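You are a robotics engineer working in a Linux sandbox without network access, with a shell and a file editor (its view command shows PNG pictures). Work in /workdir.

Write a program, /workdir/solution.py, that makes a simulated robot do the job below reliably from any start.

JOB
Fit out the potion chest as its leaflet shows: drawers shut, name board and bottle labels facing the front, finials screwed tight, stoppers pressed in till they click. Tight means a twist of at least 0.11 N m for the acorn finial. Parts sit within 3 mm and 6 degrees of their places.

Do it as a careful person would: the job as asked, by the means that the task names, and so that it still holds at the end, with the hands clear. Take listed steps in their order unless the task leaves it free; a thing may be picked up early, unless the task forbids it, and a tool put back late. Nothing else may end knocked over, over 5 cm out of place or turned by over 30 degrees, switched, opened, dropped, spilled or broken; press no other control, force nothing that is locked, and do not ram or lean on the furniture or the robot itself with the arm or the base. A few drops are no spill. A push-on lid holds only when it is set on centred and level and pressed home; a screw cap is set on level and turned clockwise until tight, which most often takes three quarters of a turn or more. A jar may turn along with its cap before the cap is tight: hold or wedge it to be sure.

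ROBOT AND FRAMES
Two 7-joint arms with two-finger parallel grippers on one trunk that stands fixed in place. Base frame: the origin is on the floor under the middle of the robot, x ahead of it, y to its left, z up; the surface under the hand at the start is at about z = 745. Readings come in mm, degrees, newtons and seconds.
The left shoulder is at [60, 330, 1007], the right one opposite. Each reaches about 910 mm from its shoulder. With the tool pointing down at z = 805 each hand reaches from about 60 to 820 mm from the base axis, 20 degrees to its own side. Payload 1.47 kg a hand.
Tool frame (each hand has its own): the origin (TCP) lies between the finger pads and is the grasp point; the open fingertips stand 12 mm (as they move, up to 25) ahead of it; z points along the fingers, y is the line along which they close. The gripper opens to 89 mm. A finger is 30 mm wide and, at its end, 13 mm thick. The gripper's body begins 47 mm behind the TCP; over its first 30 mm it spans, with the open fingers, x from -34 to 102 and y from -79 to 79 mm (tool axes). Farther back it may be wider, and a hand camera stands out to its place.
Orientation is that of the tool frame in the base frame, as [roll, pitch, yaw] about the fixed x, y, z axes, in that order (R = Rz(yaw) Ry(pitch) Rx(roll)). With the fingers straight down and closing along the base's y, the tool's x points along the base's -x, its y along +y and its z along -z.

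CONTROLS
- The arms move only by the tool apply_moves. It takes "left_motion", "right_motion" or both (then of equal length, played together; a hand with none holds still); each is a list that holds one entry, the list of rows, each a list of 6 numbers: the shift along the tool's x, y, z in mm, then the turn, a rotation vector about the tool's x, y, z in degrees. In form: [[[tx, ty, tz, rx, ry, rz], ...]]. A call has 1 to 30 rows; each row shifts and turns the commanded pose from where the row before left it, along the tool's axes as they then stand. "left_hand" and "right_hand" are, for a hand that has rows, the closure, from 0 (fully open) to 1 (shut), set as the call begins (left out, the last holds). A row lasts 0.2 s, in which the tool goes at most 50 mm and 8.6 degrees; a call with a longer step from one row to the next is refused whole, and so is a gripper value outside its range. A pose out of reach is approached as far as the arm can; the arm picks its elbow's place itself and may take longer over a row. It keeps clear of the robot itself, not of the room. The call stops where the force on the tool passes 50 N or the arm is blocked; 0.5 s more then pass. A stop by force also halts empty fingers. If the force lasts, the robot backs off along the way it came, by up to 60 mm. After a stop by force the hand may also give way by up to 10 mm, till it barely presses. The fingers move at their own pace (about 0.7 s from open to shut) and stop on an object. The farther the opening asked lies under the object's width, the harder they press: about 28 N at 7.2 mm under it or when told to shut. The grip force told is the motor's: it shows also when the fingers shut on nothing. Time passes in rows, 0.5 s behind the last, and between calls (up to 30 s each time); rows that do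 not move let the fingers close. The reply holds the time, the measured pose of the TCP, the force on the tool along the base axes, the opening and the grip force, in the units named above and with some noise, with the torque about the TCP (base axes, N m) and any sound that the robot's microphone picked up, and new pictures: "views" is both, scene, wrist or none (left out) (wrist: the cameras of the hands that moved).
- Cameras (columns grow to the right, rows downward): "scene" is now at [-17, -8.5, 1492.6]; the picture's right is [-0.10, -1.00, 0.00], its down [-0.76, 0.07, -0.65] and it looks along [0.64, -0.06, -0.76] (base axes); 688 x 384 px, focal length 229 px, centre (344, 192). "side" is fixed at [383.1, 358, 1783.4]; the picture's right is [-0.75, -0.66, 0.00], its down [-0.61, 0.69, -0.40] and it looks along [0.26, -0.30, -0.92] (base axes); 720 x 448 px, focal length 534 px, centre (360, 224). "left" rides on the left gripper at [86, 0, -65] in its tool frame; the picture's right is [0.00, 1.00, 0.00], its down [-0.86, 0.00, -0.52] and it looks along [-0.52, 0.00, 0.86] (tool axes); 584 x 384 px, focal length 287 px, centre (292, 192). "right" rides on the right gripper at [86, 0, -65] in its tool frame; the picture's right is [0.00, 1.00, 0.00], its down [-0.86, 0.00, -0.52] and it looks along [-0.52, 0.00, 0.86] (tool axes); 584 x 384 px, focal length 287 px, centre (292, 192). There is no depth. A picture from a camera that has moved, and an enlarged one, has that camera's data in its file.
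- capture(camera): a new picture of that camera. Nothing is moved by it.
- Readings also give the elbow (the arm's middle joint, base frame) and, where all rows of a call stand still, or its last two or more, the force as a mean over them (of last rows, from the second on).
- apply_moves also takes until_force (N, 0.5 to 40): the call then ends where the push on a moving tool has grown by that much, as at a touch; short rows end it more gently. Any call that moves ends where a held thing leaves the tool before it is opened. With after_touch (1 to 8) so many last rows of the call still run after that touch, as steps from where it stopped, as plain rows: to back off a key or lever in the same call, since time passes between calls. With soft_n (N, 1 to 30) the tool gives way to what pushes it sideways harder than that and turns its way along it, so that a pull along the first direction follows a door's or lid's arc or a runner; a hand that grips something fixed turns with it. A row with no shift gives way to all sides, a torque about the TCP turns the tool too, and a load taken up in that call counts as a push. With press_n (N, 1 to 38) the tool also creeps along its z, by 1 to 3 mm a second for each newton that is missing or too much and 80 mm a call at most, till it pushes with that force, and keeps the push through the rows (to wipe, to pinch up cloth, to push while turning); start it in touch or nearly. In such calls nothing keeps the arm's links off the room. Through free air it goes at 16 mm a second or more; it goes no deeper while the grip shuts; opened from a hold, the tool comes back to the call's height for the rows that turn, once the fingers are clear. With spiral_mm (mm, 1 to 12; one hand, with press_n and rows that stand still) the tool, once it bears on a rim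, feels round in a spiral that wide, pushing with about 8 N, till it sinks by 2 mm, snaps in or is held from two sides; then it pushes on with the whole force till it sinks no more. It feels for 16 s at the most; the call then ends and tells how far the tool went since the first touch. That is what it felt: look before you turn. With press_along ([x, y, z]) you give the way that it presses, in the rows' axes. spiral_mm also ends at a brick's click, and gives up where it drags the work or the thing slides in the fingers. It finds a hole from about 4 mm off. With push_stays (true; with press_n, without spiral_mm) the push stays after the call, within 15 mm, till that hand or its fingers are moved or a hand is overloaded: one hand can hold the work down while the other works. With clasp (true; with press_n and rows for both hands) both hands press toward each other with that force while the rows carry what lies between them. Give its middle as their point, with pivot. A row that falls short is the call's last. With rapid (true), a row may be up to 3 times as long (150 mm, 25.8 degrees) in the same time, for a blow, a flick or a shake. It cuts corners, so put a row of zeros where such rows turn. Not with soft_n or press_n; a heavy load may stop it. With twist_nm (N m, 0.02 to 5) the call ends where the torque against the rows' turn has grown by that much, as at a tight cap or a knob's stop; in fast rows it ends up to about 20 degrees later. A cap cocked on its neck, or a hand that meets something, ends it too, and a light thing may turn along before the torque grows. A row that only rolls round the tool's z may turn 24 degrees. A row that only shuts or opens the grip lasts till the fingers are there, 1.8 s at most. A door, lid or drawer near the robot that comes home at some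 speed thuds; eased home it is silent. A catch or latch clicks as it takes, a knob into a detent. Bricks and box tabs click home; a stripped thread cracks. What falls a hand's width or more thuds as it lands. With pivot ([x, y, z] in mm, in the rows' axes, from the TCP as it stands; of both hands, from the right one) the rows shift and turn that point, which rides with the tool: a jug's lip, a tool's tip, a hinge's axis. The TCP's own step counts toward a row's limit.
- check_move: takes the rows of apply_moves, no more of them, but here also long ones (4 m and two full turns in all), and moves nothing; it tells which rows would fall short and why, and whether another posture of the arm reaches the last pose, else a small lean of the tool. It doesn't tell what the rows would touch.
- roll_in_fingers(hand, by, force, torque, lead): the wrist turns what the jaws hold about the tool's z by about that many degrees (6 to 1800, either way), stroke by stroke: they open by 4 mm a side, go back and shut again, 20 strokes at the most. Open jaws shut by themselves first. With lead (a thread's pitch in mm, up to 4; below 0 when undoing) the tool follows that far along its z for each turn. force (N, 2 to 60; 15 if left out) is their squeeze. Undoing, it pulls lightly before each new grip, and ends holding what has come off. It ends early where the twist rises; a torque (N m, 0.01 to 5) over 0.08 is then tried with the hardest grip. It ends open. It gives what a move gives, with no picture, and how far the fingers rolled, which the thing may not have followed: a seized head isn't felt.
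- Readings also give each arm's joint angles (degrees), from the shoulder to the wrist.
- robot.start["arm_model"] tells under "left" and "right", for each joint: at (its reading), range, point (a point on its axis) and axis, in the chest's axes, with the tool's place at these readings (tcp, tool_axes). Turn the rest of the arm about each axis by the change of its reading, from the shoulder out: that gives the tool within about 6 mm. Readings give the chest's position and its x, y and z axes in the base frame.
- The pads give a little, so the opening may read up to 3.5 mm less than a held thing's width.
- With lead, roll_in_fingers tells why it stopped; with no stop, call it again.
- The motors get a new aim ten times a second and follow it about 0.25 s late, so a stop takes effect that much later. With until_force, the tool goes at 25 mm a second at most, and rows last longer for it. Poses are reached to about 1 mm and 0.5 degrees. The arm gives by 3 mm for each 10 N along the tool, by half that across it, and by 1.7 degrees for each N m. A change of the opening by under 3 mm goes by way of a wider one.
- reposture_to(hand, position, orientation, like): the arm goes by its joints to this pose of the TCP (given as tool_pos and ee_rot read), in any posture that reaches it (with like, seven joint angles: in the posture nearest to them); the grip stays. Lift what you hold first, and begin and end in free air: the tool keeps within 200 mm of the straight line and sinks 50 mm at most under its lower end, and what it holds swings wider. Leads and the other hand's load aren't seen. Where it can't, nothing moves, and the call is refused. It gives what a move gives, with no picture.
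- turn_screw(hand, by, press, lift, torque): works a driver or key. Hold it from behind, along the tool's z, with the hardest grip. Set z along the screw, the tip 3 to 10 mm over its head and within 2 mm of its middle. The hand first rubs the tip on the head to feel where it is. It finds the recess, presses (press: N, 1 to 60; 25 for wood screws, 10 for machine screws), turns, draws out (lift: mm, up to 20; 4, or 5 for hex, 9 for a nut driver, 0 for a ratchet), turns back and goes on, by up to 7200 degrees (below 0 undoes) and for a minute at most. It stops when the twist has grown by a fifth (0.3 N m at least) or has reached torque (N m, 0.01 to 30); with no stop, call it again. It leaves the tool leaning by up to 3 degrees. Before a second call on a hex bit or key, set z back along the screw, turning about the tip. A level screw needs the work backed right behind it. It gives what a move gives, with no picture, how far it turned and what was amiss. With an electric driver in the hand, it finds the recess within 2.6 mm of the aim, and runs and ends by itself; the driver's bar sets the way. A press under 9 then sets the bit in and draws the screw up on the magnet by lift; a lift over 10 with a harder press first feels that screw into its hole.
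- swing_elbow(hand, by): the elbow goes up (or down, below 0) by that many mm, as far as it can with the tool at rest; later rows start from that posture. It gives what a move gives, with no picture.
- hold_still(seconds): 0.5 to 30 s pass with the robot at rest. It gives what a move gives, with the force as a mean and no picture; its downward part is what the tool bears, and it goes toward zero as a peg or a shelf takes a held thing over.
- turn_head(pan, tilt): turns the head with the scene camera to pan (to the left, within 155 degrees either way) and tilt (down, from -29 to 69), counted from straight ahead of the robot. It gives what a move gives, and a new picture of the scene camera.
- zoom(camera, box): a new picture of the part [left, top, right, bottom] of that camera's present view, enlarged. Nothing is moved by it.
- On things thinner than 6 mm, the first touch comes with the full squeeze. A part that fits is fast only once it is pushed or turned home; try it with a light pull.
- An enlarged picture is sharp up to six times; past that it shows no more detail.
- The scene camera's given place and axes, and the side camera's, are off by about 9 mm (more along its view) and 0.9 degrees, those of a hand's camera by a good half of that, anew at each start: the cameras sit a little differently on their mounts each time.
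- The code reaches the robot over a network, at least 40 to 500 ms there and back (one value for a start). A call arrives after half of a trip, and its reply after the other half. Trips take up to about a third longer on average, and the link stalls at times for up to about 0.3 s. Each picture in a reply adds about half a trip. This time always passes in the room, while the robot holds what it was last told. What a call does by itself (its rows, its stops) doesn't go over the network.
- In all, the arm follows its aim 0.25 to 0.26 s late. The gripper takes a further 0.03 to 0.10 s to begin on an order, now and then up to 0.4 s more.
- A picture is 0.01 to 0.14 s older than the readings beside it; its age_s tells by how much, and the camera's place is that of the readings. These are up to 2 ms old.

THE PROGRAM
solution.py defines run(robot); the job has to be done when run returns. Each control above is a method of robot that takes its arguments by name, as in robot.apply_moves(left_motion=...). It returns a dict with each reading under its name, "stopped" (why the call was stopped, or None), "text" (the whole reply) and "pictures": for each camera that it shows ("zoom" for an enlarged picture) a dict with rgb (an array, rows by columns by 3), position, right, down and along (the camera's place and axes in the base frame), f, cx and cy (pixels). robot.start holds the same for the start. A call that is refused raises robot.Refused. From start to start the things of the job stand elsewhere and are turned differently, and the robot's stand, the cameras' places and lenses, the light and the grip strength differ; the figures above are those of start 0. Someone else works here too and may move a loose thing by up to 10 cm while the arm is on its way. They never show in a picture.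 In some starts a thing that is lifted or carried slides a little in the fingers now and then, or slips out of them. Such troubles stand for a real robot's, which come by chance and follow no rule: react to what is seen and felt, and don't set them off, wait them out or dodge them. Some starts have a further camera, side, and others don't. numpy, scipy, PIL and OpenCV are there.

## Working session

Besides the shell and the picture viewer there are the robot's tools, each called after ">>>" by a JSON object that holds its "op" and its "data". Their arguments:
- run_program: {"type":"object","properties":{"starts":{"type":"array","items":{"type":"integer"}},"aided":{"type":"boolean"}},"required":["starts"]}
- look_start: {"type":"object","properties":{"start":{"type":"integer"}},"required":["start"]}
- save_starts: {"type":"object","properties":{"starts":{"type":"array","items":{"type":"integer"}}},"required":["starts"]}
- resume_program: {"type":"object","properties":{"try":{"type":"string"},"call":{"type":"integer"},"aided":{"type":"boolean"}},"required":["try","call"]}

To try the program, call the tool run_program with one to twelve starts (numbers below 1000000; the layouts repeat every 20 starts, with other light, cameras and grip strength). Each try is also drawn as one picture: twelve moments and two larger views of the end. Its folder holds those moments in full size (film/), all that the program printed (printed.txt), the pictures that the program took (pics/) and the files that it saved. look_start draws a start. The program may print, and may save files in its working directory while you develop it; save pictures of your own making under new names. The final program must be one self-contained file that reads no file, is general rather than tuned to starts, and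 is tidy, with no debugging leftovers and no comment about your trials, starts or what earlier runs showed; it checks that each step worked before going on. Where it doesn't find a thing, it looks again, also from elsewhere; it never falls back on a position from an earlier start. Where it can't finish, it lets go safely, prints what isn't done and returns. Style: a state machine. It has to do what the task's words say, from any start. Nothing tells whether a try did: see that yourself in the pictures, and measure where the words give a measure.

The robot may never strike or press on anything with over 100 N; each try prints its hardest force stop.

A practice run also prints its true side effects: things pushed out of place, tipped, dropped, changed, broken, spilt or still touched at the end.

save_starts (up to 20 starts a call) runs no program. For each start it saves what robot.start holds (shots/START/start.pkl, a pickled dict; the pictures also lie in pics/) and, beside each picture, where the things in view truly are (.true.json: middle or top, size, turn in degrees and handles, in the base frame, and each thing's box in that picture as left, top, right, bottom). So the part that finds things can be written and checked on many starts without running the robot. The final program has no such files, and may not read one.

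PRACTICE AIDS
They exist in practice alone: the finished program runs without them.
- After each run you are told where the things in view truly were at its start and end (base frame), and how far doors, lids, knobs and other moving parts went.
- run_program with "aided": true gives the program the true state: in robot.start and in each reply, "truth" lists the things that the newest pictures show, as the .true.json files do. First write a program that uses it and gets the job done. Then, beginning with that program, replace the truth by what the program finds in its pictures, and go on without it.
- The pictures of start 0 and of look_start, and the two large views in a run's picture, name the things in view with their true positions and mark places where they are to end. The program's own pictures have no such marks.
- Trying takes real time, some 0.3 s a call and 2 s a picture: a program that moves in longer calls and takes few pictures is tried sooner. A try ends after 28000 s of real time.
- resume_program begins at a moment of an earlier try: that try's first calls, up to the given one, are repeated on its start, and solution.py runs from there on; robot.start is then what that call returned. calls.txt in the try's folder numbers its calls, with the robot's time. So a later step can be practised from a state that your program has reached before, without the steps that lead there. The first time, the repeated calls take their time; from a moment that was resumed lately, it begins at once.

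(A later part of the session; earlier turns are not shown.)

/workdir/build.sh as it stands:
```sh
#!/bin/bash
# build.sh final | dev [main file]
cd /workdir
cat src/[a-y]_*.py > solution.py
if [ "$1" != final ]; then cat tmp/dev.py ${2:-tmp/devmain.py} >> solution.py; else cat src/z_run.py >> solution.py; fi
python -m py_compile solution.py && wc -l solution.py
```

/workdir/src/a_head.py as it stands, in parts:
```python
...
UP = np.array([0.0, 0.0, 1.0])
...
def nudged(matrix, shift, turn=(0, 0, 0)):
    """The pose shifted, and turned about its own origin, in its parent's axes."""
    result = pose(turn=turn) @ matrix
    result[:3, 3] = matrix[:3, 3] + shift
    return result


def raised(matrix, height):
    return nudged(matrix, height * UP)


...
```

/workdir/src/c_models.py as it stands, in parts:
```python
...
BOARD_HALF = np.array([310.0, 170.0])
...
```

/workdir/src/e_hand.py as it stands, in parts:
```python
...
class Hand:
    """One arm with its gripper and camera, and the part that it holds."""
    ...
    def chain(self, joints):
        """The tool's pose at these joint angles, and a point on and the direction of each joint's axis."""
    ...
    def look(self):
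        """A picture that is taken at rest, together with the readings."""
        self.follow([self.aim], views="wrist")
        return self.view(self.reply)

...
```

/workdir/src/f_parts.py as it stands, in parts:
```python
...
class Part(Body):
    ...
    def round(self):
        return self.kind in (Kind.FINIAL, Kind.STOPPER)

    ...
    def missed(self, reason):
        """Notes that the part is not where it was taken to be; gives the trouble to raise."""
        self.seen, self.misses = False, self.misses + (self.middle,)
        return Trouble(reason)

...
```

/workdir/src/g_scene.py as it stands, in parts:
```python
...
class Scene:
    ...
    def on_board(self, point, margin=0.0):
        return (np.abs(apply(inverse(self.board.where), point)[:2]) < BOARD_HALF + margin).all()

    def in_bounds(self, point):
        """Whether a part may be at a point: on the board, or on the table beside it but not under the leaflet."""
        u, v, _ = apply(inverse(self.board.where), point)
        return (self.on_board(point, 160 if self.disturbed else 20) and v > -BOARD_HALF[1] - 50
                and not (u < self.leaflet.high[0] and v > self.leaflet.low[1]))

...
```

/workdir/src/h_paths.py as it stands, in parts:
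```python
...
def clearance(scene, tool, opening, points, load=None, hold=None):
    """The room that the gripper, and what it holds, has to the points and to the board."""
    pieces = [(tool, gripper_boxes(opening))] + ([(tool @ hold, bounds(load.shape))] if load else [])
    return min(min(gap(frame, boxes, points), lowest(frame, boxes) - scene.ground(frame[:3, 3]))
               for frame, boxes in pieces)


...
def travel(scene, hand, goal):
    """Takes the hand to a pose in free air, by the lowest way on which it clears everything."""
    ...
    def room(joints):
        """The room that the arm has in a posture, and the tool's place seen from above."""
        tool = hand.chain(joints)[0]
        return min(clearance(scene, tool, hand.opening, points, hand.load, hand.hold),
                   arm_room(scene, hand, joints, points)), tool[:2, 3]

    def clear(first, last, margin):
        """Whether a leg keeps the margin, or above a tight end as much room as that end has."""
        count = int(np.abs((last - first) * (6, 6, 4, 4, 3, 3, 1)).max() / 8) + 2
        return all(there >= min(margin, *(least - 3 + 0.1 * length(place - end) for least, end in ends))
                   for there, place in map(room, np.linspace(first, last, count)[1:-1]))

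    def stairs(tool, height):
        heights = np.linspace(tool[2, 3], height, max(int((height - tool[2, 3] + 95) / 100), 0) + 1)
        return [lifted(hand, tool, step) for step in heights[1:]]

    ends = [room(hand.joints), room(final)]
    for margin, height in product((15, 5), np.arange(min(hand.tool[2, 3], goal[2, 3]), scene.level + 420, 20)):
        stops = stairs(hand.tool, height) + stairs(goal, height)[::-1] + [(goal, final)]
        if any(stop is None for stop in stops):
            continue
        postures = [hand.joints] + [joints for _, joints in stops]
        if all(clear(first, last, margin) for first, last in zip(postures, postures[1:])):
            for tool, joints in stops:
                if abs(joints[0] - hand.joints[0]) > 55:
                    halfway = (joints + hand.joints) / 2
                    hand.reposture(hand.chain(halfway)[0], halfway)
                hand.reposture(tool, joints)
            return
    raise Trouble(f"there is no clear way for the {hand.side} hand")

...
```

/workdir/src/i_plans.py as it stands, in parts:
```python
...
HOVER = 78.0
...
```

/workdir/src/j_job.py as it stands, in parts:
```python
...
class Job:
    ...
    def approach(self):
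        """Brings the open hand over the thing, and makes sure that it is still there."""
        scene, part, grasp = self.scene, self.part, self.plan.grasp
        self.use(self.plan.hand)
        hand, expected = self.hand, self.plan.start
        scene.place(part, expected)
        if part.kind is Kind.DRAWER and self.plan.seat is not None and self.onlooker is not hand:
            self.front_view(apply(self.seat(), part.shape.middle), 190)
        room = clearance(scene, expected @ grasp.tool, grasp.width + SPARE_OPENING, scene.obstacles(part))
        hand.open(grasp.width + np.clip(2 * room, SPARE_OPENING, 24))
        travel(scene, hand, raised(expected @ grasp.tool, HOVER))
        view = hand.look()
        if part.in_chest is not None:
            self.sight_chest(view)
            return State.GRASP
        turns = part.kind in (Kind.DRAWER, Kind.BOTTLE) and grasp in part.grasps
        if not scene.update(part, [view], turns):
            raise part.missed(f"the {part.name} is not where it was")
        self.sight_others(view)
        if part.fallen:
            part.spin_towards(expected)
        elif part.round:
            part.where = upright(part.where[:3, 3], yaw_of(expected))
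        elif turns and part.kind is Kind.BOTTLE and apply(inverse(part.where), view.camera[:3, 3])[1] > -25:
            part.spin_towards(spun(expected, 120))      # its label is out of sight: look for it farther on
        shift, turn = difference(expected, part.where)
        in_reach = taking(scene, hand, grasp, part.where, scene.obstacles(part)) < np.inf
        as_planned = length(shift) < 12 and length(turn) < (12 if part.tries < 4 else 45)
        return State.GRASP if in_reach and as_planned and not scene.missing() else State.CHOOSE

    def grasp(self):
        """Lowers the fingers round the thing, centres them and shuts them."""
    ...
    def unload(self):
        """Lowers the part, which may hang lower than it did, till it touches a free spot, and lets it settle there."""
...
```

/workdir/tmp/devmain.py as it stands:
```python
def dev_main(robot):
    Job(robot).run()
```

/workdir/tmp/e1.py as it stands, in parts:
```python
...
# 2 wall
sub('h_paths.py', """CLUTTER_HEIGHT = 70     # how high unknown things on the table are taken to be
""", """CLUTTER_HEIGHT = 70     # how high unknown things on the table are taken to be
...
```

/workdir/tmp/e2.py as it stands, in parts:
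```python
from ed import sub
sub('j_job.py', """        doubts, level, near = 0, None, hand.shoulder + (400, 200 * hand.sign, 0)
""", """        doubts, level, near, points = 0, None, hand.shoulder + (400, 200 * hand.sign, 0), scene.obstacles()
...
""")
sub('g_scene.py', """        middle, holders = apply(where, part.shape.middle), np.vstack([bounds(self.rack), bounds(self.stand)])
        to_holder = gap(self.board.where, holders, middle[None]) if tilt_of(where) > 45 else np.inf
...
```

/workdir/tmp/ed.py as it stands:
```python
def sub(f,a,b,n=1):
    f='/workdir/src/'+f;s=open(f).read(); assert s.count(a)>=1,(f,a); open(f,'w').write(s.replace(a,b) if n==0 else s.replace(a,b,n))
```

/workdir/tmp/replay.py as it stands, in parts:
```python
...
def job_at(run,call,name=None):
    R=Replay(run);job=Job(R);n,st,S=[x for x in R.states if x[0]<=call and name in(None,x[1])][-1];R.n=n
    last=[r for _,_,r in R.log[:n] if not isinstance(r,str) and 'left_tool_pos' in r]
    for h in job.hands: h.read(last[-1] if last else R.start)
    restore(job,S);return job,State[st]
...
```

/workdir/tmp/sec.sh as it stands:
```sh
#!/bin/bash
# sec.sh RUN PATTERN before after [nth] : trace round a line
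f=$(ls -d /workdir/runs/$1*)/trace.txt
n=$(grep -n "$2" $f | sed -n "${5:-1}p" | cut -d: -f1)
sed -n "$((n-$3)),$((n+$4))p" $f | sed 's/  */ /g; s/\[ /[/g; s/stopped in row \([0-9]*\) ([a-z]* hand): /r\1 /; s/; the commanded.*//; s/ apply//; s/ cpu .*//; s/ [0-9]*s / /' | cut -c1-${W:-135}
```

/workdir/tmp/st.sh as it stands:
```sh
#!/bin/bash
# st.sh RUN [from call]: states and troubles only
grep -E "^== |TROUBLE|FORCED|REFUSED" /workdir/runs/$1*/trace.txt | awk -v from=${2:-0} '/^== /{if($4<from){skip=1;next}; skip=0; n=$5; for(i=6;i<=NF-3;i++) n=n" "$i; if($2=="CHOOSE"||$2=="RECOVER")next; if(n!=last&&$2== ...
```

```bash
cd /workdir/tmp; cat > e_now.py <<'EOF'
from ed import sub
sub('g_scene.py', '''        return (self.on_board(point, 160 if self.disturbed else 20) and v > -BOARD_HALF[1] - 50
                and not (u < self.leaflet.high[0] and v > self.leaflet.low[1]))''',
'''        near = self.on_board(point, 160 if self.disturbed else 20) and -BOARD_HALF[1] - 50 < v < BOARD_HALF[1] + 70
        return near and not (u < self.leaflet.high[0] and v > self.leaflet.low[1])''')
sub('h_paths.py', '''    def clear(first, last, margin):
        """Whether a leg keeps the margin, or above a tight end as much room as that end has."""
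        count''', '''    def room_to_turn(joints):
        """The room that the gripper has in a posture, whichever way it faces."""
        tools = (nudged(hand.chain(joints)[0], 0, yaw * UP) for yaw in range(0, 360, 45))
        return min(clearance(scene, tool, hand.opening, points, hand.load, hand.hold) for tool in tools)

    def clear(first, last, margin, roll):
        """Whether a leg keeps the margin, or above a tight end as much room as that end has.

        Where the forearm rolls farther than roll, the robot may take the gripper the other way round.
        """
        if abs(last[4] - first[4]) > roll and min(room_to_turn(first), room_to_turn(last)) < margin:
            return False
        count''')
sub('h_paths.py', '''    ends = [room(hand.joints), room(final)]
    for margin, height in product((15, 5), np.arange(min(hand.tool[2, 3], goal[2, 3]), scene.level + 420, 20)):
''', '''    ends = [room(hand.joints), room(final)]
    heights = np.arange(min(hand.tool[2, 3], goal[2, 3]), scene.level + 420, 20)
    for care, height in product(((15, 90), (15, 360), (5, 360)), heights):
''')
sub('h_paths.py', "all(clear(first, last, margin) for", "all(clear(first, last, *care) for")
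sub('j_job.py', '''        travel(scene, hand, raised(expected @ grasp.tool, HOVER))
        view = hand.look()
        if part.in_chest''', '''        try:
            travel(scene, hand, raised(expected @ grasp.tool, HOVER))
        except Trouble as trouble:
            raise part.missed(str(trouble)) if part.fallen else trouble
        view = hand.look()
        if part.in_chest''')
EOF
python e_now.py; cd ..; ./build.sh dev; awk 'length>120' src/*.py; cd tmp; ./st.sh 042_start176 | tail -12 | cut -c1-900; cat replay.py | head -60
```

```text
2353 solution.py
[blue drawer] APP129r GRA LIF ALI INS SHU CHE 
[name board] APP162r GRA LIF ALI SLO CHE 
[left finial] APP199r GRA LIF ALI INS SCR CHE 
[right finial] APP226r GRA LIF ALI INS SCR CHE 
[purple bottle] APP290r GRA LIF ALI INS CHE 
[teal bottle] APP314l GRA LIF ALI INS CHE 
[orange bottle] APP344r GRA LIF ALI INS CHE 
[red bottle] APP376r GRA LIF ALI INS CHE 
[purple bottle's stopper] APP400l GRA LIF <FORCED DROP purple bottle's stopper> SEA APP420r GRA LIF ALI INS APP443l GRA PRE CHE 
[teal bottle's stopper] APP460l GRA LIF <FORCED DROP teal bottle's stopper> SEA APP483r GRA LIF ALI <499 REFUSED reposture_to it found no way there; nothing moved> INS APP510r GRA PRE CHE 
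[orange bottle's stopper] APP526r GRA LIF <FORCED DROP orange bottle's stopper> SEA APP549r APP552r APP560l GRA LIF UNL SEA APP580r GRA LIF UNL <TROUBLE the right arm was stopped on its way> SET <TROUBLE the orange bottle's stopper does not sit in the fingers as it did> UNL SEA APP601r GRA LIF ALI INS APP632l GRA PRE CHE 
[red bottle's stopper] APP650r GRA LIF <FORCED DROP red bottle's stopper> SEA APP713r <TROUBLE the red bottle's stopper is not where it was> SEA APP770r <TROUBLE the red bottle's stopper is not where it was> SEA APP891r <TROUBLE the right arm was stopped on its way> APP899r <TROUBLE the right arm was stopped on its way> APP903r <TROUBLE the right arm was stopped on its way> APP908r <TROUBLE the right arm was stopped on its way> APP912r <TROUBLE the right arm was stopped on its way> APP916r <TROUBLE the red bottle's stopper is not where it was> SEA <TROUBLE there is no clear way for the right hand> SEA GIV FIN 
"replay(run, index or (state,nth)) -> job restored at that state with a robot that replays the log"
from lib import *
exec(compile(open('/workdir/tmp/dev.py').read(),'dev.py','exec'),globals())
LOG=sys.stdout
class Lazy(dict):
    def __getitem__(s,k): return cv2.imread(dict.__getitem__(s,'file'))[...,::-1].copy() if k=='rgb' else dict.__getitem__(s,k)
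class Replay:
    Refused=Refused
    def __init__(s,run):
        s.start,s.log=pickle.load(open(glob.glob(f'/workdir/runs/{run}*/log.pkl')[0],'rb'));s.n=0
        s.dir=glob.glob(f'/workdir/runs/{run}*/')[0];s.files={}
        for side in('left','right','scene','zoom'):
            fs=[f for f in sorted(glob.glob(s.dir+f'pics/*_{side}.png'),key=lambda f:int(os.path.basename(f).split('_')[0])) if '/000_' not in f]
            es=[r['pictures'] for _,_,r in s.log if isinstance(r,dict) and side in r.get('pictures',{})]
            for e,f in zip(es[::-1],fs[::-1]):
                if e[side]['rgb'] is None: e[side]=Lazy(e[side],file=f)
        s.states=pickle.load(open(glob.glob(f'/workdir/runs/{run}*/states.pkl')[0],'rb'))
    def __getattr__(s,name):
        def call(**kw):
            if s.n>=len(s.log) or s.log[s.n][0]!=name: raise SystemExit(f'diverged at {s.n+1}: {name} {str(kw)[:200]}')
            s.n+=1;r=s.log[s.n-1][2]
            if isinstance(r,str): raise Refused(r)
            return r
        return call
def job_at(run,call,name=None):
    R=Replay(run);job=Job(R);n,st,S=[x for x in R.states if x[0]<=call and name in(None,x[1])][-1];R.n=n
    last=[r for _,_,r in R.log[:n] if not isinstance(r,str) and 'left_tool_pos' in r]
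    for h in job.hands: h.read(last[-1] if last else R.start)
    restore(job,S);return job,State[st]
def side_of(entry):
    n,kw,r=entry
    if isinstance(r,str): return None
    return kw['camera'] if n=='capture' else ('left' if 'left_motion' in kw else 'right') if kw.get('views') else None
def view_at(job,call):
    R=job.robot;r=R.log[call-1][2];h=[h for h in job.hands if h.side==side_of(R.log[call-1])][0]
    h.read([r for _,_,r in R.log[:call] if not isinstance(r,str) and 'left_tool_pos' in r][-1]);v=h.view(r);v.truth=r.get('truth');return v
```

```bash
cd /workdir/tmp; W=170 ./sec.sh 042_start176 "stopped on its way" 9 1 1; cat > t60.py <<'EOF'
from replay import *
job,st=job_at('042_start176',590,'UNLOAD')
print(st,job.robot.n,job.hand.joints)
def rp(self,tool,joints): print('rep',tool[:3,3],joints); self.tool=tool; self.joints=joints; self.aim=tool
Hand.reposture=rp
t=time.time()
try: job.unload()
except SystemExit as e: print(e)
print(time.time()-t)
EOF
python t60.py | cut -c1-200
```

```text
585 r [413. -194.1 785.7] F [0.2 0.5 0.1] w 35.1 J7 39.7 3.0 
586 capture right [('cork stopper', [418.0, -190.0, 765.0], -138.0, 90)] 
 fit orange bottle's stopper 0.88 [-2.36 -0. 0.03] [0. 2.1 0. ] @ [419.25 -188.9 764.61] -139.6
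587 r [414.6 -192.2 784.9] F [0.1 0.3 0.2] w 35.1 J7 37.3 
588 r [414.6 -192.2 784.8] F [-0.5 -0.2 0.1] w 26.5 J7 37.4 
== LIFT call 588 orange bottle's stopper right
589 r [414.9 -192.5 862.1] F [-1.1 0.8 -0.3] w 26.5 J7 90.8 12 
== UNLOAD call 589 orange bottle's stopper right
590 repos r [385.8 -118.2 863.7] F [-0.4 -0.4 0.2] w 26.5 J7 33.8 ['stops so far: 1, the hardest at 50 N', 'stopped (right hand): the force on the tool passed its limit a
 TROUBLE the right arm was stopped on its way
== RECOVER call 590 orange bottle's stopper right
State.UNLOAD 589 [ 26.  -16.6   1.8 161.8  78.8   7.6  90.8]
rep [ 414.9 -192.5  922.1] [ 21.35 -30.61   0.   164.99  39.31  16.73 125.79]
rep [ 419.02 -190.71  922.1 ] [ 37.46 -14.64   0.   144.77 -42.83  54.99 -68.51]
rep [ 419.02 -190.71  882.88] [ 36.44  -9.77   0.   146.81 -46.91  49.55 -63.  ]
diverged at 590: apply_moves {'right_motion': [[[2.2367713236855025, 0.005786453679888837, 3.316145437475825, 0.0, 0.0, 0.0], [2.236771323685616, 0.005786453679888837, 3.316145437475882, 0.0, 0.0, 0.0
1.206594467163086
```

```bash
cd /workdir; sed -n 126,198p src/a_head.py; cat src/b_colours.py | cut -c1-130 | head -90; cat src/z_run.py
```

```text
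def rounded_square(half, radius):
    arc = radius * oval(1, 1, 12)[:4] + half - radius
    return np.vstack([arc * signs for signs in product((1, -1), repeat=2)])


def loft(outline, *levels):
    """An outline repeated at each (scale, height)."""
    return np.vstack([np.c_[outline * scale, np.full(len(outline), z)] for scale, z in levels])


def lathe(*levels):
    """A round body through each (radius, height)."""
    return loft(oval(1, 1), *levels)


class Shape:
    """A thing's model: convex pieces, each given as (colour, corner points)."""

    def __init__(self, pieces, spacing=1.5):
        self.pieces, self.colours = pieces, [COLOUR_INDEX[colour] for colour, _ in pieces]
        self.corners = np.vstack([points for _, points in pieces])
        self.low, self.high = self.corners.min(0), self.corners.max(0)
        self.middle = (self.low + self.high) / 2
        self.radius = np.linalg.norm(self.corners - self.middle, axis=1).max()
        self.hulls = [ConvexHull(points) for _, points in pieces]
        self.planes = [np.unique(np.round(hull.equations, 5), axis=0) for hull in self.hulls]
        self.balls = [(hull.points.mean(0), np.linalg.norm(hull.points - hull.points.mean(0), axis=1).max())
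                      for hull in self.hulls]
        self.spacing = spacing

    @cached_property
    def edges(self):
        """Rows of a point on an edge, the edge's direction and the normals of its two faces."""
        rows = []
        for hull in self.hulls:
            normals = hull.equations[:, :3]
            for face, neighbours in enumerate(hull.neighbors):
                for opposite, other in enumerate(neighbours):
                    if other > face and normals[face] @ normals[other] < 0.9999:
                        start, end = hull.points[np.delete(hull.simplices[face], opposite)]
                        count = round(length(end - start) / self.spacing)
                        rows += [(start + (end - start) * (i + 0.5) / count, unit(end - start),
                                  normals[face], normals[other]) for i in range(count)]
        return np.array(rows)

    @cached_property
    def cloud(self):
        """Points all over the surface, for checking clearances."""
        points, gap = [], 2 * self.spacing
        for hull in self.hulls:
            for triangle in hull.points[hull.simplices]:
                count = int(np.linalg.norm(triangle - np.roll(triangle, 1, 0), axis=1).max() / gap) + 1
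                i, j = np.triu_indices(count + 1)
                points.append(np.c_[i, j - i, count - j] / count @ triangle)
        points = np.vstack(points)
        return points[np.unique(np.floor(points / gap), axis=0, return_index=True)[1]]

    def cast(self, where, origin, rays):
        """For unit rays from an origin: the distance, colour and normal of what each hits first."""
        origin, rays = apply(inverse(where), origin), rays @ where[:3, :3]
        depth, colour, normal = np.full(len(rays), np.inf), np.full(len(rays), -1), np.zeros((len(rays), 3))
        for planes, (centre, radius), paint in zip(self.planes, self.balls, self.colours):
            towards = centre - origin
            near = np.flatnonzero(towards @ towards - (rays @ towards) ** 2 < radius ** 2)
            slope = rays[near] @ planes[:, :3].T + 1e-12
            crossing = -(planes[:, :3] @ origin + planes[:, 3]) / slope
            entries = np.where(slope < 0, crossing, -np.inf)
            entry = entries.max(1, initial=0.0)
            hit = (entry < np.where(slope > 0, crossing, np.inf).min(1)) & (entry < depth[near])
            depth[near[hit]], colour[near[hit]] = entry[hit], paint
            normal[near[hit]] = planes[entries[hit].argmax(1), :3]
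        return depth, colour, normal


# ------------------------------------------------------------------- colours

# Each material's shades, as hue, saturation and log brightness, each followed by its
# spread, in a picture that is balanced so that the project board shows as BOARD_RGB.
BOARD_RGB = np.array([190.0, 158.0, 104.0])
COLOURS = {
    "board": [(38, 1.5, 0.44, 0.03, 0.05, 0.14), (38, 1.5, 0.46, 0.03, -0.03, 0.14),
              (37, 1.5, 0.47, 0.03, -0.23, 0.23)],
    "grey": [(55, 4.4, 0.09, 0.03, -0.13, 0.14), (48, 1.5, 0.10, 0.03, -0.14, 0.14)],
    "black": [(52, 6.4, 0.23, 0.05, -1.29, 0.24), (44, 1.5, 0.38, 0.06, -1.53, 0.14),
              (40, 1.5, 0.24, 0.04, -1.64, 0.35)],
    "wood": [(32, 1.5, 0.55, 0.06, -0.35, 0.15), (34, 1.5, 0.44, 0.05, -0.53, 0.18),
             (34, 1.5, 0.52, 0.03, -0.64, 0.14), (32, 1.5, 0.58, 0.08, -0.76, 0.25)],
    "green": [(80, 1.5, 0.37, 0.03, -0.82, 0.14), (73, 4.7, 0.41, 0.03, -1.12, 0.16),
              (76, 4.5, 0.46, 0.04, -1.70, 0.52)],
    "cream": [(43, 1.9, 0.32, 0.03, 0.04, 0.18), (39, 1.7, 0.37, 0.03, -0.27, 0.17),
              (38, 1.5, 0.45, 0.04, -0.67, 0.33)],
    "pink": [(3, 2.0, 0.39, 0.03, -0.10, 0.27), (11, 3.6, 0.53, 0.03, -0.61, 0.15),
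             (9, 3.8, 0.58, 0.03, -0.98, 0.23)],
    "blue": [(213, 1.5, 0.35, 0.05, -0.39, 0.25), (216, 1.5, 0.37, 0.10, -1.39, 0.44),
             (214, 1.5, 0.18, 0.06, -1.43, 0.32), (276, 68.8, 0.10, 0.03, -1.55, 0.28)],
    "gold": [(40, 1.5, 0.78, 0.05, -0.04, 0.25), (37, 1.5, 0.88, 0.04, -0.41, 0.15)],
    "purple": [(292, 5.7, 0.36, 0.07, -0.69, 0.21), (350, 13.5, 0.30, 0.03, -0.87, 0.25),
               (313, 12.5, 0.33, 0.06, -0.88, 0.23), (16, 7.5, 0.38, 0.04, -0.92, 0.31)],
    "teal": [(166, 2.8, 0.51, 0.07, -0.57, 0.22), (154, 6.3, 0.39, 0.05, -0.74, 0.25),
             (113, 21.3, 0.27, 0.03, -0.91, 0.20), (68, 15.6, 0.34, 0.04, -0.95, 0.27)],
    "orange": [(25, 2.0, 0.74, 0.08, -0.21, 0.26), (25, 1.5, 0.79, 0.03, -0.44, 0.23)],
    "red": [(7, 4.0, 0.59, 0.10, -0.28, 0.23), (3, 2.4, 0.66, 0.06, -0.37, 0.22),
            (12, 3.7, 0.69, 0.03, -0.62, 0.16), (20, 4.2, 0.63, 0.04, -0.63, 0.23)],
    "cork": [(25, 1.5, 0.47, 0.06, -0.55, 0.14), (25, 1.5, 0.54, 0.05, -0.77, 0.15),
             (26, 1.5, 0.64, 0.04, -1.10, 0.22)],
}
COLOUR_INDEX = {name: index for index, name in enumerate(COLOURS)}
COLOUR_STEP = 3
COLOUR_LEVELS = 256 // COLOUR_STEP + 1


def hue_saturation_brightness(rgb):
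    hsv = cv2.cvtColor(np.float32(rgb).reshape(1, -1, 3), cv2.COLOR_RGB2HSV)[0]
    return hsv[:, 0], hsv[:, 1], np.log((hsv[:, 2] + 1) / BOARD_RGB[0])


@lru_cache(maxsize=None)
def colour_table():
    """For each cell of the RGB cube, the probability of each material."""
    cells = (np.indices((COLOUR_LEVELS,) * 3).reshape(3, -1).T + 0.5) * COLOUR_STEP
    hue, saturation, brightness = hue_saturation_brightness(cells)
    grain = np.float32(1.5 / cells.max(1))
    table = np.zeros((len(cells), len(COLOURS)), np.float32)
    for column, shades in zip(table.T, COLOURS.values()):
        for mean_h, spread_h, mean_s, spread_s, mean_b, spread_b in shades:
            spread_h = np.minimum(np.hypot(spread_h, 50 * grain / (saturation + 0.02)), 130)
            spread_s = np.hypot(spread_s, grain)
            distance = ((wrap(hue - mean_h) / spread_h) ** 2 + ((saturation - mean_s) / spread_s) ** 2
                        + ((brightness - mean_b) / spread_b) ** 2)
            column += (1 + distance / 8) ** -5.5 / (spread_h * spread_s * spread_b * len(shades))
    return table / (table.sum(1, keepdims=True) + 1e-4)


def unburnt(image):
    """A picture with its burnt-out channels made up as for a warm colour like the board's."""
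    red, green, blue = image.transpose(2, 0, 1)
    green = np.where((green > 250) & (blue < 248), np.maximum(green, 1.33 * blue), green)
    red = np.where((red > 250) & (blue < 248), np.maximum(red, 1.18 * green), red)
    return np.dstack([red, green, blue])


def balance(pixels):
    """The gains that give the project board, the largest bright tan area, its nominal colour."""
    hue, saturation, brightness = hue_saturation_brightness(pixels)
    tan = (hue > 22) & (hue < 62) & (saturation > 0.28) & (saturation < 0.68)
    if tan.sum() < 200:
        return np.ones(3)
    logs = np.log(pixels[tan] + 1)
    mode = np.median(logs[brightness[tan] >= np.percentile(brightness[tan], 70)], axis=0)
    for _ in range(5):
        gaps = logs - mode
        near = (np.ptp(gaps, axis=1) < 0.1) & (np.abs(gaps.mean(1)) < 0.2)
        mode = logs[near].mean(0) if near.any() else mode
    return BOARD_RGB / np.exp(mode)


def run(robot):
    Job(robot).run()
```

```bash
cd /workdir; cat src/d_vision.py; sed -n 60,90p src/c_models.py; sed -n 112,125p src/c_models.py
```

```text
# -------------------------------------------------------------------- vision

@dataclass(eq=False)
class Eye:
    """What is learnt about a camera: how it sits off its nominal mount, its lens and its colour balance."""
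    mount: np.ndarray = field(default_factory=pose)
    lens: float = 1.0
    gain: np.ndarray = None


@dataclass(eq=False)
class Body:
    """A modelled thing and where it is believed to be."""
    shape: Shape
    where: np.ndarray = None

    @property
    def middle(self):
        return apply(self.where, self.shape.middle)


def camera_of(picture):
    return framed(picture["position"], [picture[axis] for axis in ("right", "down", "along")])


class View:
    """One picture, with its camera's nominal pose and the bodies (the hand's fingers) that hide part of it."""

    def __init__(self, picture, nominal, eye, blinds):
        self.nominal, self.eye, self.blinds = nominal, eye, blinds
        self.focal, self.centre = picture["f"], np.array([picture["cx"], picture["cy"]])
        self.size = np.array(picture["rgb"].shape[1::-1])
        smooth = cv2.GaussianBlur(np.float32(picture["rgb"]), (0, 0), 0.7)
        colours = unburnt(smooth)
        if eye.gain is None:
            eye.gain = balance(colours[::2, ::2].reshape(-1, 3))
        self.image, colours = smooth * np.float32(eye.gain), colours * eye.gain
        cells = colours * np.minimum(1, 255 / (colours.max(2, keepdims=True) + 1e-3)) // COLOUR_STEP
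        self.cells = np.int32(cells) @ np.int32([COLOUR_LEVELS ** 2, COLOUR_LEVELS, 1])

    @property
    def camera(self):
        return self.nominal @ self.eye.mount

    def project(self, points):
        local = apply(inverse(self.camera), points)
        return self.centre + self.focal * self.eye.lens * local[..., :2] / np.maximum(local[..., 2:], 1)

    def rays(self, pixels):
        flat = (pixels - self.centre) / (self.focal * self.eye.lens)
        return unit(np.concatenate([flat, np.ones_like(flat[..., :1])], -1)) @ self.camera[:3, :3].T

    def on_level(self, rays, height):
        """Where rays from the camera meet the level plane at this height."""
        origin = self.camera[:3, 3]
        return origin + rays * (height - origin[2]) / np.minimum(rays[..., 2:], -1e-3)

    def scale(self, point):
        """Pixels for each mm at a point."""
        return self.focal / max(apply(inverse(self.camera), point)[2], 30)

    def shows(self, pixels, margin=2):
        return ((pixels > margin) & (pixels < self.size - margin)).all(-1)

    def takes_in(self, shape, where):
        """Whether some of a shape at a pose is within the picture."""
        return self.shows(self.project(apply(where, shape.cloud[::5]))).mean() > 0.05

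    def cells_at(self, pixels):
        spots = np.clip(pixels, 0, self.size - 1).astype(int)
        return self.cells[spots[..., 1], spots[..., 0]]

    def hidden_behind(self, rays, others):
        """How far each ray gets before it meets a finger or one of the other bodies."""
        depth, origin = np.full(len(rays), np.inf), self.camera[:3, 3]
        for body in self.blinds + list(others):
            towards = body.middle - origin
            if (towards @ towards - (rays @ towards) ** 2 < body.shape.radius ** 2).any():
                depth = np.minimum(depth, body.shape.cast(body.where, origin, rays)[0])
        return depth


LABEL = COLOUR_INDEX["cream"]
GROUND = [COLOUR_INDEX[name] for name in ("board", "grey")]
KNOB_STRESS = 8     # a drawer's knob is small, but it alone tells its front from its back


def compare(shape, poses, view, others=(), reach=0.0):
    """Slides the shape's image at each pose over the picture, by up to reach.

    Gives for each pose: how well its colours agree (-1 to 1), the share of it
    that is in sight, and the level shift (x, y, z) at which they agree best.
    """
    middle = np.mean([apply(where, shape.middle) for where in poses], axis=0)
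    cell = shape.radius / 20
    inner, slide = 27, int(reach / cell)
    origin, count = view.camera[:3, 3], np.arange(-inner - slide, inner + slide + 1)
    right = unit(np.cross(view.camera[:3, 1], middle - origin))
    screen = middle + cell * np.stack(np.meshgrid(count, count), -1) @ [right, np.cross(unit(middle - origin), right)]
    grid, rays = view.project(screen), unit(screen - origin)
    blocked = view.hidden_behind(rays.reshape(-1, 3), others).reshape(len(count), -1)
    in_sight = np.float32(view.shows(grid, 0) & (blocked > length(middle - origin)))
    chances = colour_table()[view.cells_at(grid)]
    own = sorted(set(shape.colours))
    against = 0.3 + 0.7 * chances[..., sorted(set(own + GROUND))].sum(-1)
    stress = {colour: KNOB_STRESS if colour == COLOUR_INDEX["gold"] != shape.colours[0] else 1 for colour in own}
    evidence = {colour: stress[colour] * (2 * chances[..., colour] - against) * in_sight for colour in own}
    spill = -chances[..., shape.colours[0]] * in_sight
    core = rays[slide:len(count) - slide, slide:len(count) - slide].reshape(-1, 3)
    results = []
    for where in poses:
        drawn = shape.cast(where, origin, core)[1].reshape(2 * inner + 1, -1)
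        mask = np.float32(drawn >= 0)
        layers = [(evidence[colour], np.float32(drawn == colour)) for colour in own]
        layers.append((spill, cv2.dilate(mask, np.ones((7, 7))) - mask))
        total = sum(cv2.matchTemplate(layer, stencil, cv2.TM_CCORR) for layer, stencil in layers)
        row, column = np.unravel_index(total.argmax(), total.shape)
        seen = (in_sight[row:row + len(mask), column:column + len(mask)] * mask).sum()
        shift = view.on_level(rays[row + inner, column + inner], middle[2]) - middle if slide else np.zeros(3)
        results.append((total[row, column] / max(seen, 0.3 * mask.sum(), 1), seen / max(mask.sum(), 1), *shift))
    return results


def match_edges(body, view, others, reach):
    """Seeks each of the body's visible edge points in the picture, up to reach pixels across the edge.

    Gives the points (in the body's axes), the directions of search, the pixels found and their weights.
    """
    origin = view.camera[:3, 3]
    points, along, first, second = body.shape.edges.transpose(1, 0, 2)
    towards = unit(apply(inverse(body.where), origin) - points)
    facing = np.array([(first * towards).sum(1), (second * towards).sum(1)])
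    sharp = (first * second).sum(1) < 0.9
    keep = (facing.prod(0) < 0) | (sharp & (facing.max(0) > 0.05))
    keep &= view.shows(view.project(apply(body.where, points)), 4)
    points, along = points[keep], along[keep]
    world = apply(body.where, points)
    pixels = view.project(world)
    tangent = unit(view.project(apply(body.where, points + 0.05 * along)) - pixels)
    across = tangent @ [[0, 1], [-1, 0]]

    # An edge shows where the model differs on its two sides and nothing stands in front.
    distance = np.linalg.norm(world - origin, axis=1)
    sides = [body.shape.cast(body.where, origin, view.rays(pixels + side * 0.6 * across)) for side in (-1, 1)]
    (depth_a, colour_a, normal_a), (depth_b, colour_b, normal_b) = sides
    slack = 1.0 + 4 / view.scale(body.middle)
    nearest, farthest = np.minimum(depth_a, depth_b), np.maximum(depth_a, depth_b)
    keep = (farthest > distance - slack) & (nearest < distance + 4 * slack)
    keep &= (colour_a != colour_b) | ((normal_a * normal_b).sum(1) < 0.9) | (farthest > nearest + 2 * slack)
    keep &= view.hidden_behind(view.rays(pixels), others) > distance - 0.5
    points, pixels, tangent, across = points[keep], pixels[keep], tangent[keep], across[keep]
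    colour_a, colour_b = colour_a[keep, None], colour_b[keep, None]
    if not len(points):
        return points, across, pixels, np.zeros(0)

    offsets = np.arange(-np.ceil(reach) - 3, np.ceil(reach) + 3.1, 0.5)
    line = pixels[:, None] + offsets[None, :, None] * across[:, None]
    profile = np.mean([cv2.remap(view.image, np.float32(line + shift * tangent[:, None] - 0.5), None, cv2.INTER_LINEAR,
                                 borderMode=cv2.BORDER_REPLICATE) for shift in (-1.2, 0, 1.2)], axis=0)
    contrast = np.linalg.norm(profile[:, 2:] - profile[:, :-2], axis=2)[:, 4:-4]
    cells = view.cells_at(line)

    def belongs(colour, other):
        """A background may have any colour but the other side's, and so may a printed label."""
        anything = (colour < 0) | (colour == LABEL) & (other == body.shape.colours[0]) & (other != LABEL)
        chance = colour_table()[cells, np.where(anything, other, colour)]
        return np.where(anything, 1 - chance, chance)

    before, after = belongs(colour_a, colour_b), belongs(colour_b, colour_a)
    agreement = (before[:, :-12] + before[:, 3:-9]) * (after[:, 12:] + after[:, 9:-3]) / 4
    offsets, left, peak, right = offsets[6:-6], contrast[:, :-2], contrast[:, 1:-1], contrast[:, 2:]
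    strength = np.sqrt(np.minimum(peak / 25, 1))
    merit = strength * (peak >= left) * (peak >= right) * (peak > 2) * (0.2 + agreement)
    best = np.arange(len(points)), (merit * np.exp(-(offsets / reach) ** 2)).argmax(1)
    found = offsets[best[1]] + 0.25 * (left - right)[best] / np.minimum((left - 2 * peak + right)[best], -1e-6)
    return points, across, pixels + np.clip(found, -reach, reach)[:, None] * across, merit[best]


RESTING = (20, 20, 0.03, 0.02, 0.02, 20)


def refine(bodies, views, others=(), slack=RESTING, axes=np.eye(4), reach=4.0, passes=4, eye=None):
    """Moves the bodies, and with eye also that camera's calibration, till their edges lie on the pictures'.

    slack tells how far each may shift along and turn about the given axes, and reach how far
    off (mm) they may be.  Gives for each body the share of its edge points that were found in place.
    """
    frame = axes[:3, :3]
    spread = np.r_[np.tile(slack, len(bodies)), (5, 5, 5, 1, 1, 1, 0.3) if eye else np.full(7, 1e-6)]
    moved = np.zeros(len(spread))
    for share in np.linspace(1, 0, passes) ** 1.5:
        rows, gaps, weights, widths, owners = [], [], [], [], []
        for (index, body), view in product(enumerate(bodies), views):
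            search = np.clip(share * reach * view.scale(body.middle), 2, 30)
            rest = [other for other in (*bodies, *others) if other is not body]
            points, across, found, weight = match_edges(body, view, rest, search)
            world = apply(body.where, points)
            local = apply(inverse(view.camera), world)
            flat = (across * local[:, :2]).sum(1) / local[:, 2]
            slope = view.focal * np.c_[across, -flat] / local[:, 2:]
            push = slope @ view.camera[:3, :3].T
            row = np.zeros((len(points), len(spread)))
            twist = np.radians(np.cross(world - body.middle, push))
            row[:, 6 * index:6 * index + 6] = np.c_[push @ frame, twist @ frame]
            row[:, -7:] = np.c_[-slope, -np.radians(np.cross(local, slope)), view.focal * flat / 100]
            rows.append(row)
            gaps.append(((view.project(world) - found) * across).sum(1))
            weights.append(weight)
            widths.append(np.full(len(points), search / 4))
            owners.append(np.full(len(points), index))
        rows, gaps, weights, widths, owners = map(np.concatenate, (rows, gaps, weights, widths, owners))
        step = np.zeros(len(spread))
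        for loosen in (4, 2, 1.5, 1, 1, 1):
            trust = 0.3 * weights / (1 + ((gaps + rows @ step) / (loosen * widths)) ** 2)
            step = -np.linalg.solve(rows.T @ (rows * trust[:, None]) + np.diag(spread ** -2.0),
                                    rows.T @ (trust * gaps) + moved / spread ** 2)
        moved += step
        for body, change in zip(bodies, step[:-7].reshape(-1, 2, 3) @ frame.T):
            middle = body.middle
            body.where = pose(middle + change[0], change[1]) @ pose(-middle) @ body.where
        if eye:
            eye.mount = eye.mount @ pose(step[-7:-4], step[-4:-1])
            eye.lens *= 1 + step[-1] / 100
    in_place = (np.abs(gaps + rows @ step) < 0.9) & (weights > 0.05)
    return [in_place[owners == index].sum() / max((owners == index).sum(), 20) for index in range(len(bodies))]


def patches(shape, view, height, others):
    """The areas of the shape's main colour that no other body explains: each one's size and its middle on a level."""
    mask = np.uint8(colour_table()[view.cells, shape.colours[0]] > 0.5)
    mask = cv2.morphologyEx(mask, cv2.MORPH_OPEN, np.ones((2, 2)))
    alike = [body for body in others if shape.colours[0] in body.shape.colours]
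    mask[rows, columns] = np.isinf(view.hidden_behind(view.rays(np.c_[columns, rows] + 0.5), alike))
    _, _, stats, middles = cv2.connectedComponentsWithStats(cv2.morphologyEx(mask, cv2.MORPH_CLOSE, np.ones((5, 5))))
    points = view.on_level(view.rays(middles[1:]), height)
    sizes = [area / (shape.radius * view.scale(point)) ** 2 for area, point in zip(stats[1:, cv2.CC_STAT_AREA], points)]
    return [(size, point) for size, point in zip(sizes, points) if 0.08 < size < 10]


def judge(shape, poses, views, others, reach):
    """The best of the poses by the views' colours: its agreement, its share in sight and the pose, shifted."""
    middle = apply(poses[0], shape.middle)
    views = [view for view in views if view.takes_in(shape, poses[0])]
    if not views:
        return 0.0, 0.0, poses[0]
    results = np.array([compare(shape, poses, view, others, reach) for view in views])
    weights = results[..., 1].mean(1) * [view.scale(middle) for view in views] + 1e-6
    means = np.average(results, axis=0, weights=weights)
    best = means[:, 0].argmax()
    return means[best, 0], results[:, best, 1].max(), nudged(poses[best], means[best, 2:])
    return Shape([("black", box(-89, 89, -2.4, 2.4, 0, 40)), ("black", arch),
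                  ("cream", box(-70.1, 70.1, -2.5, -2.3, 6, 37.5))], spacing=2.0)


def bottle_shape(colour):
    outline, half, _ = BOTTLES[colour]
    front = outline[outline[:, 1] < -0.5 * outline[:, 1].max()]
    front = front[np.argsort(front[:, 0])]
    across = np.linspace(-half, half, 7)
    label = np.c_[across, np.interp(across, *front.T)]
    label = np.vstack([label - (0, 0.15), label[[0, -1]] + (0, 0.3)])
    return Shape([(colour, loft(outline, (1, 0), (1, 47.1), (0.8, 50))), (colour, lathe((11.25, 50), (8.1, 57.7))),
                  (colour, lathe((8.1, 57.7), (9.8, BOTTLE_HEIGHT))), ("cream", loft(label, (1, 20.4), (1, 43.6))),
                  ("black", lathe((6.9, BOTTLE_HEIGHT - 0.1), (6.9, BOTTLE_HEIGHT + 0.02)))])


def finial_shape():
    return Shape([("gold", lathe((10.4, 0), (13, 4), (13, 13.5))),
                  ("gold", lathe((12.2, 13.5), (11.9, 21), (8.5, 28.1), (3.6, 31.7), (1.8, 33)))])


def stopper_shape():
    return Shape([("cork", lathe((9.6, PLUG_LENGTH), (10.45, 10.2), (10.4, 13), (9.9, 22.1), (8, 25.1), (3.2, 26.6))),
                  ("wood", lathe((4.6, 0), (5.85, 1.8), (5.85, PLUG_LENGTH)))])


def board_shape():
    x, y = BOARD_HALF
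    return Shape([("board", box(-x, x, -y, y, -BOARD_THICKNESS, 0))], spacing=6.0)


    body = [(-30, 30, -52, 52, -84, -47), (-40, 40, -54, 54, -155, -84), (-50, 50, -50, 50, -310, -155)]
    knuckles, plug = (-9, 9, -89, 89, -94, -44), (-57, -30, -20, 20, -124, -81)
    camera = [(66, 112, -21, 21, -104, -56), (34, 100, -12, 12, -135, -88)]
    return np.array(boxes + body + [knuckles, plug] + camera, float)


@lru_cache(maxsize=None)
def finger_shape(opening):
    """The fingers as the hand's own camera sees them."""
    grown = gripper_boxes(opening)[:6] + (-1, 1, -0.3, 0.3, -1, 1)
    return Shape([("black", box(*limits)) for limits in grown])
```

```bash
cd /workdir; ./build.sh final; cp solution.py tmp/final_v1.py; cp -r src tmp/src_bak10; tail -5 solution.py; grep -nE "open\(['\"]|pickle|truth|import os|import sys" solution.py
```

```text
2270 solution.py
        return State.END


def run(robot):
    Job(robot).run()
```

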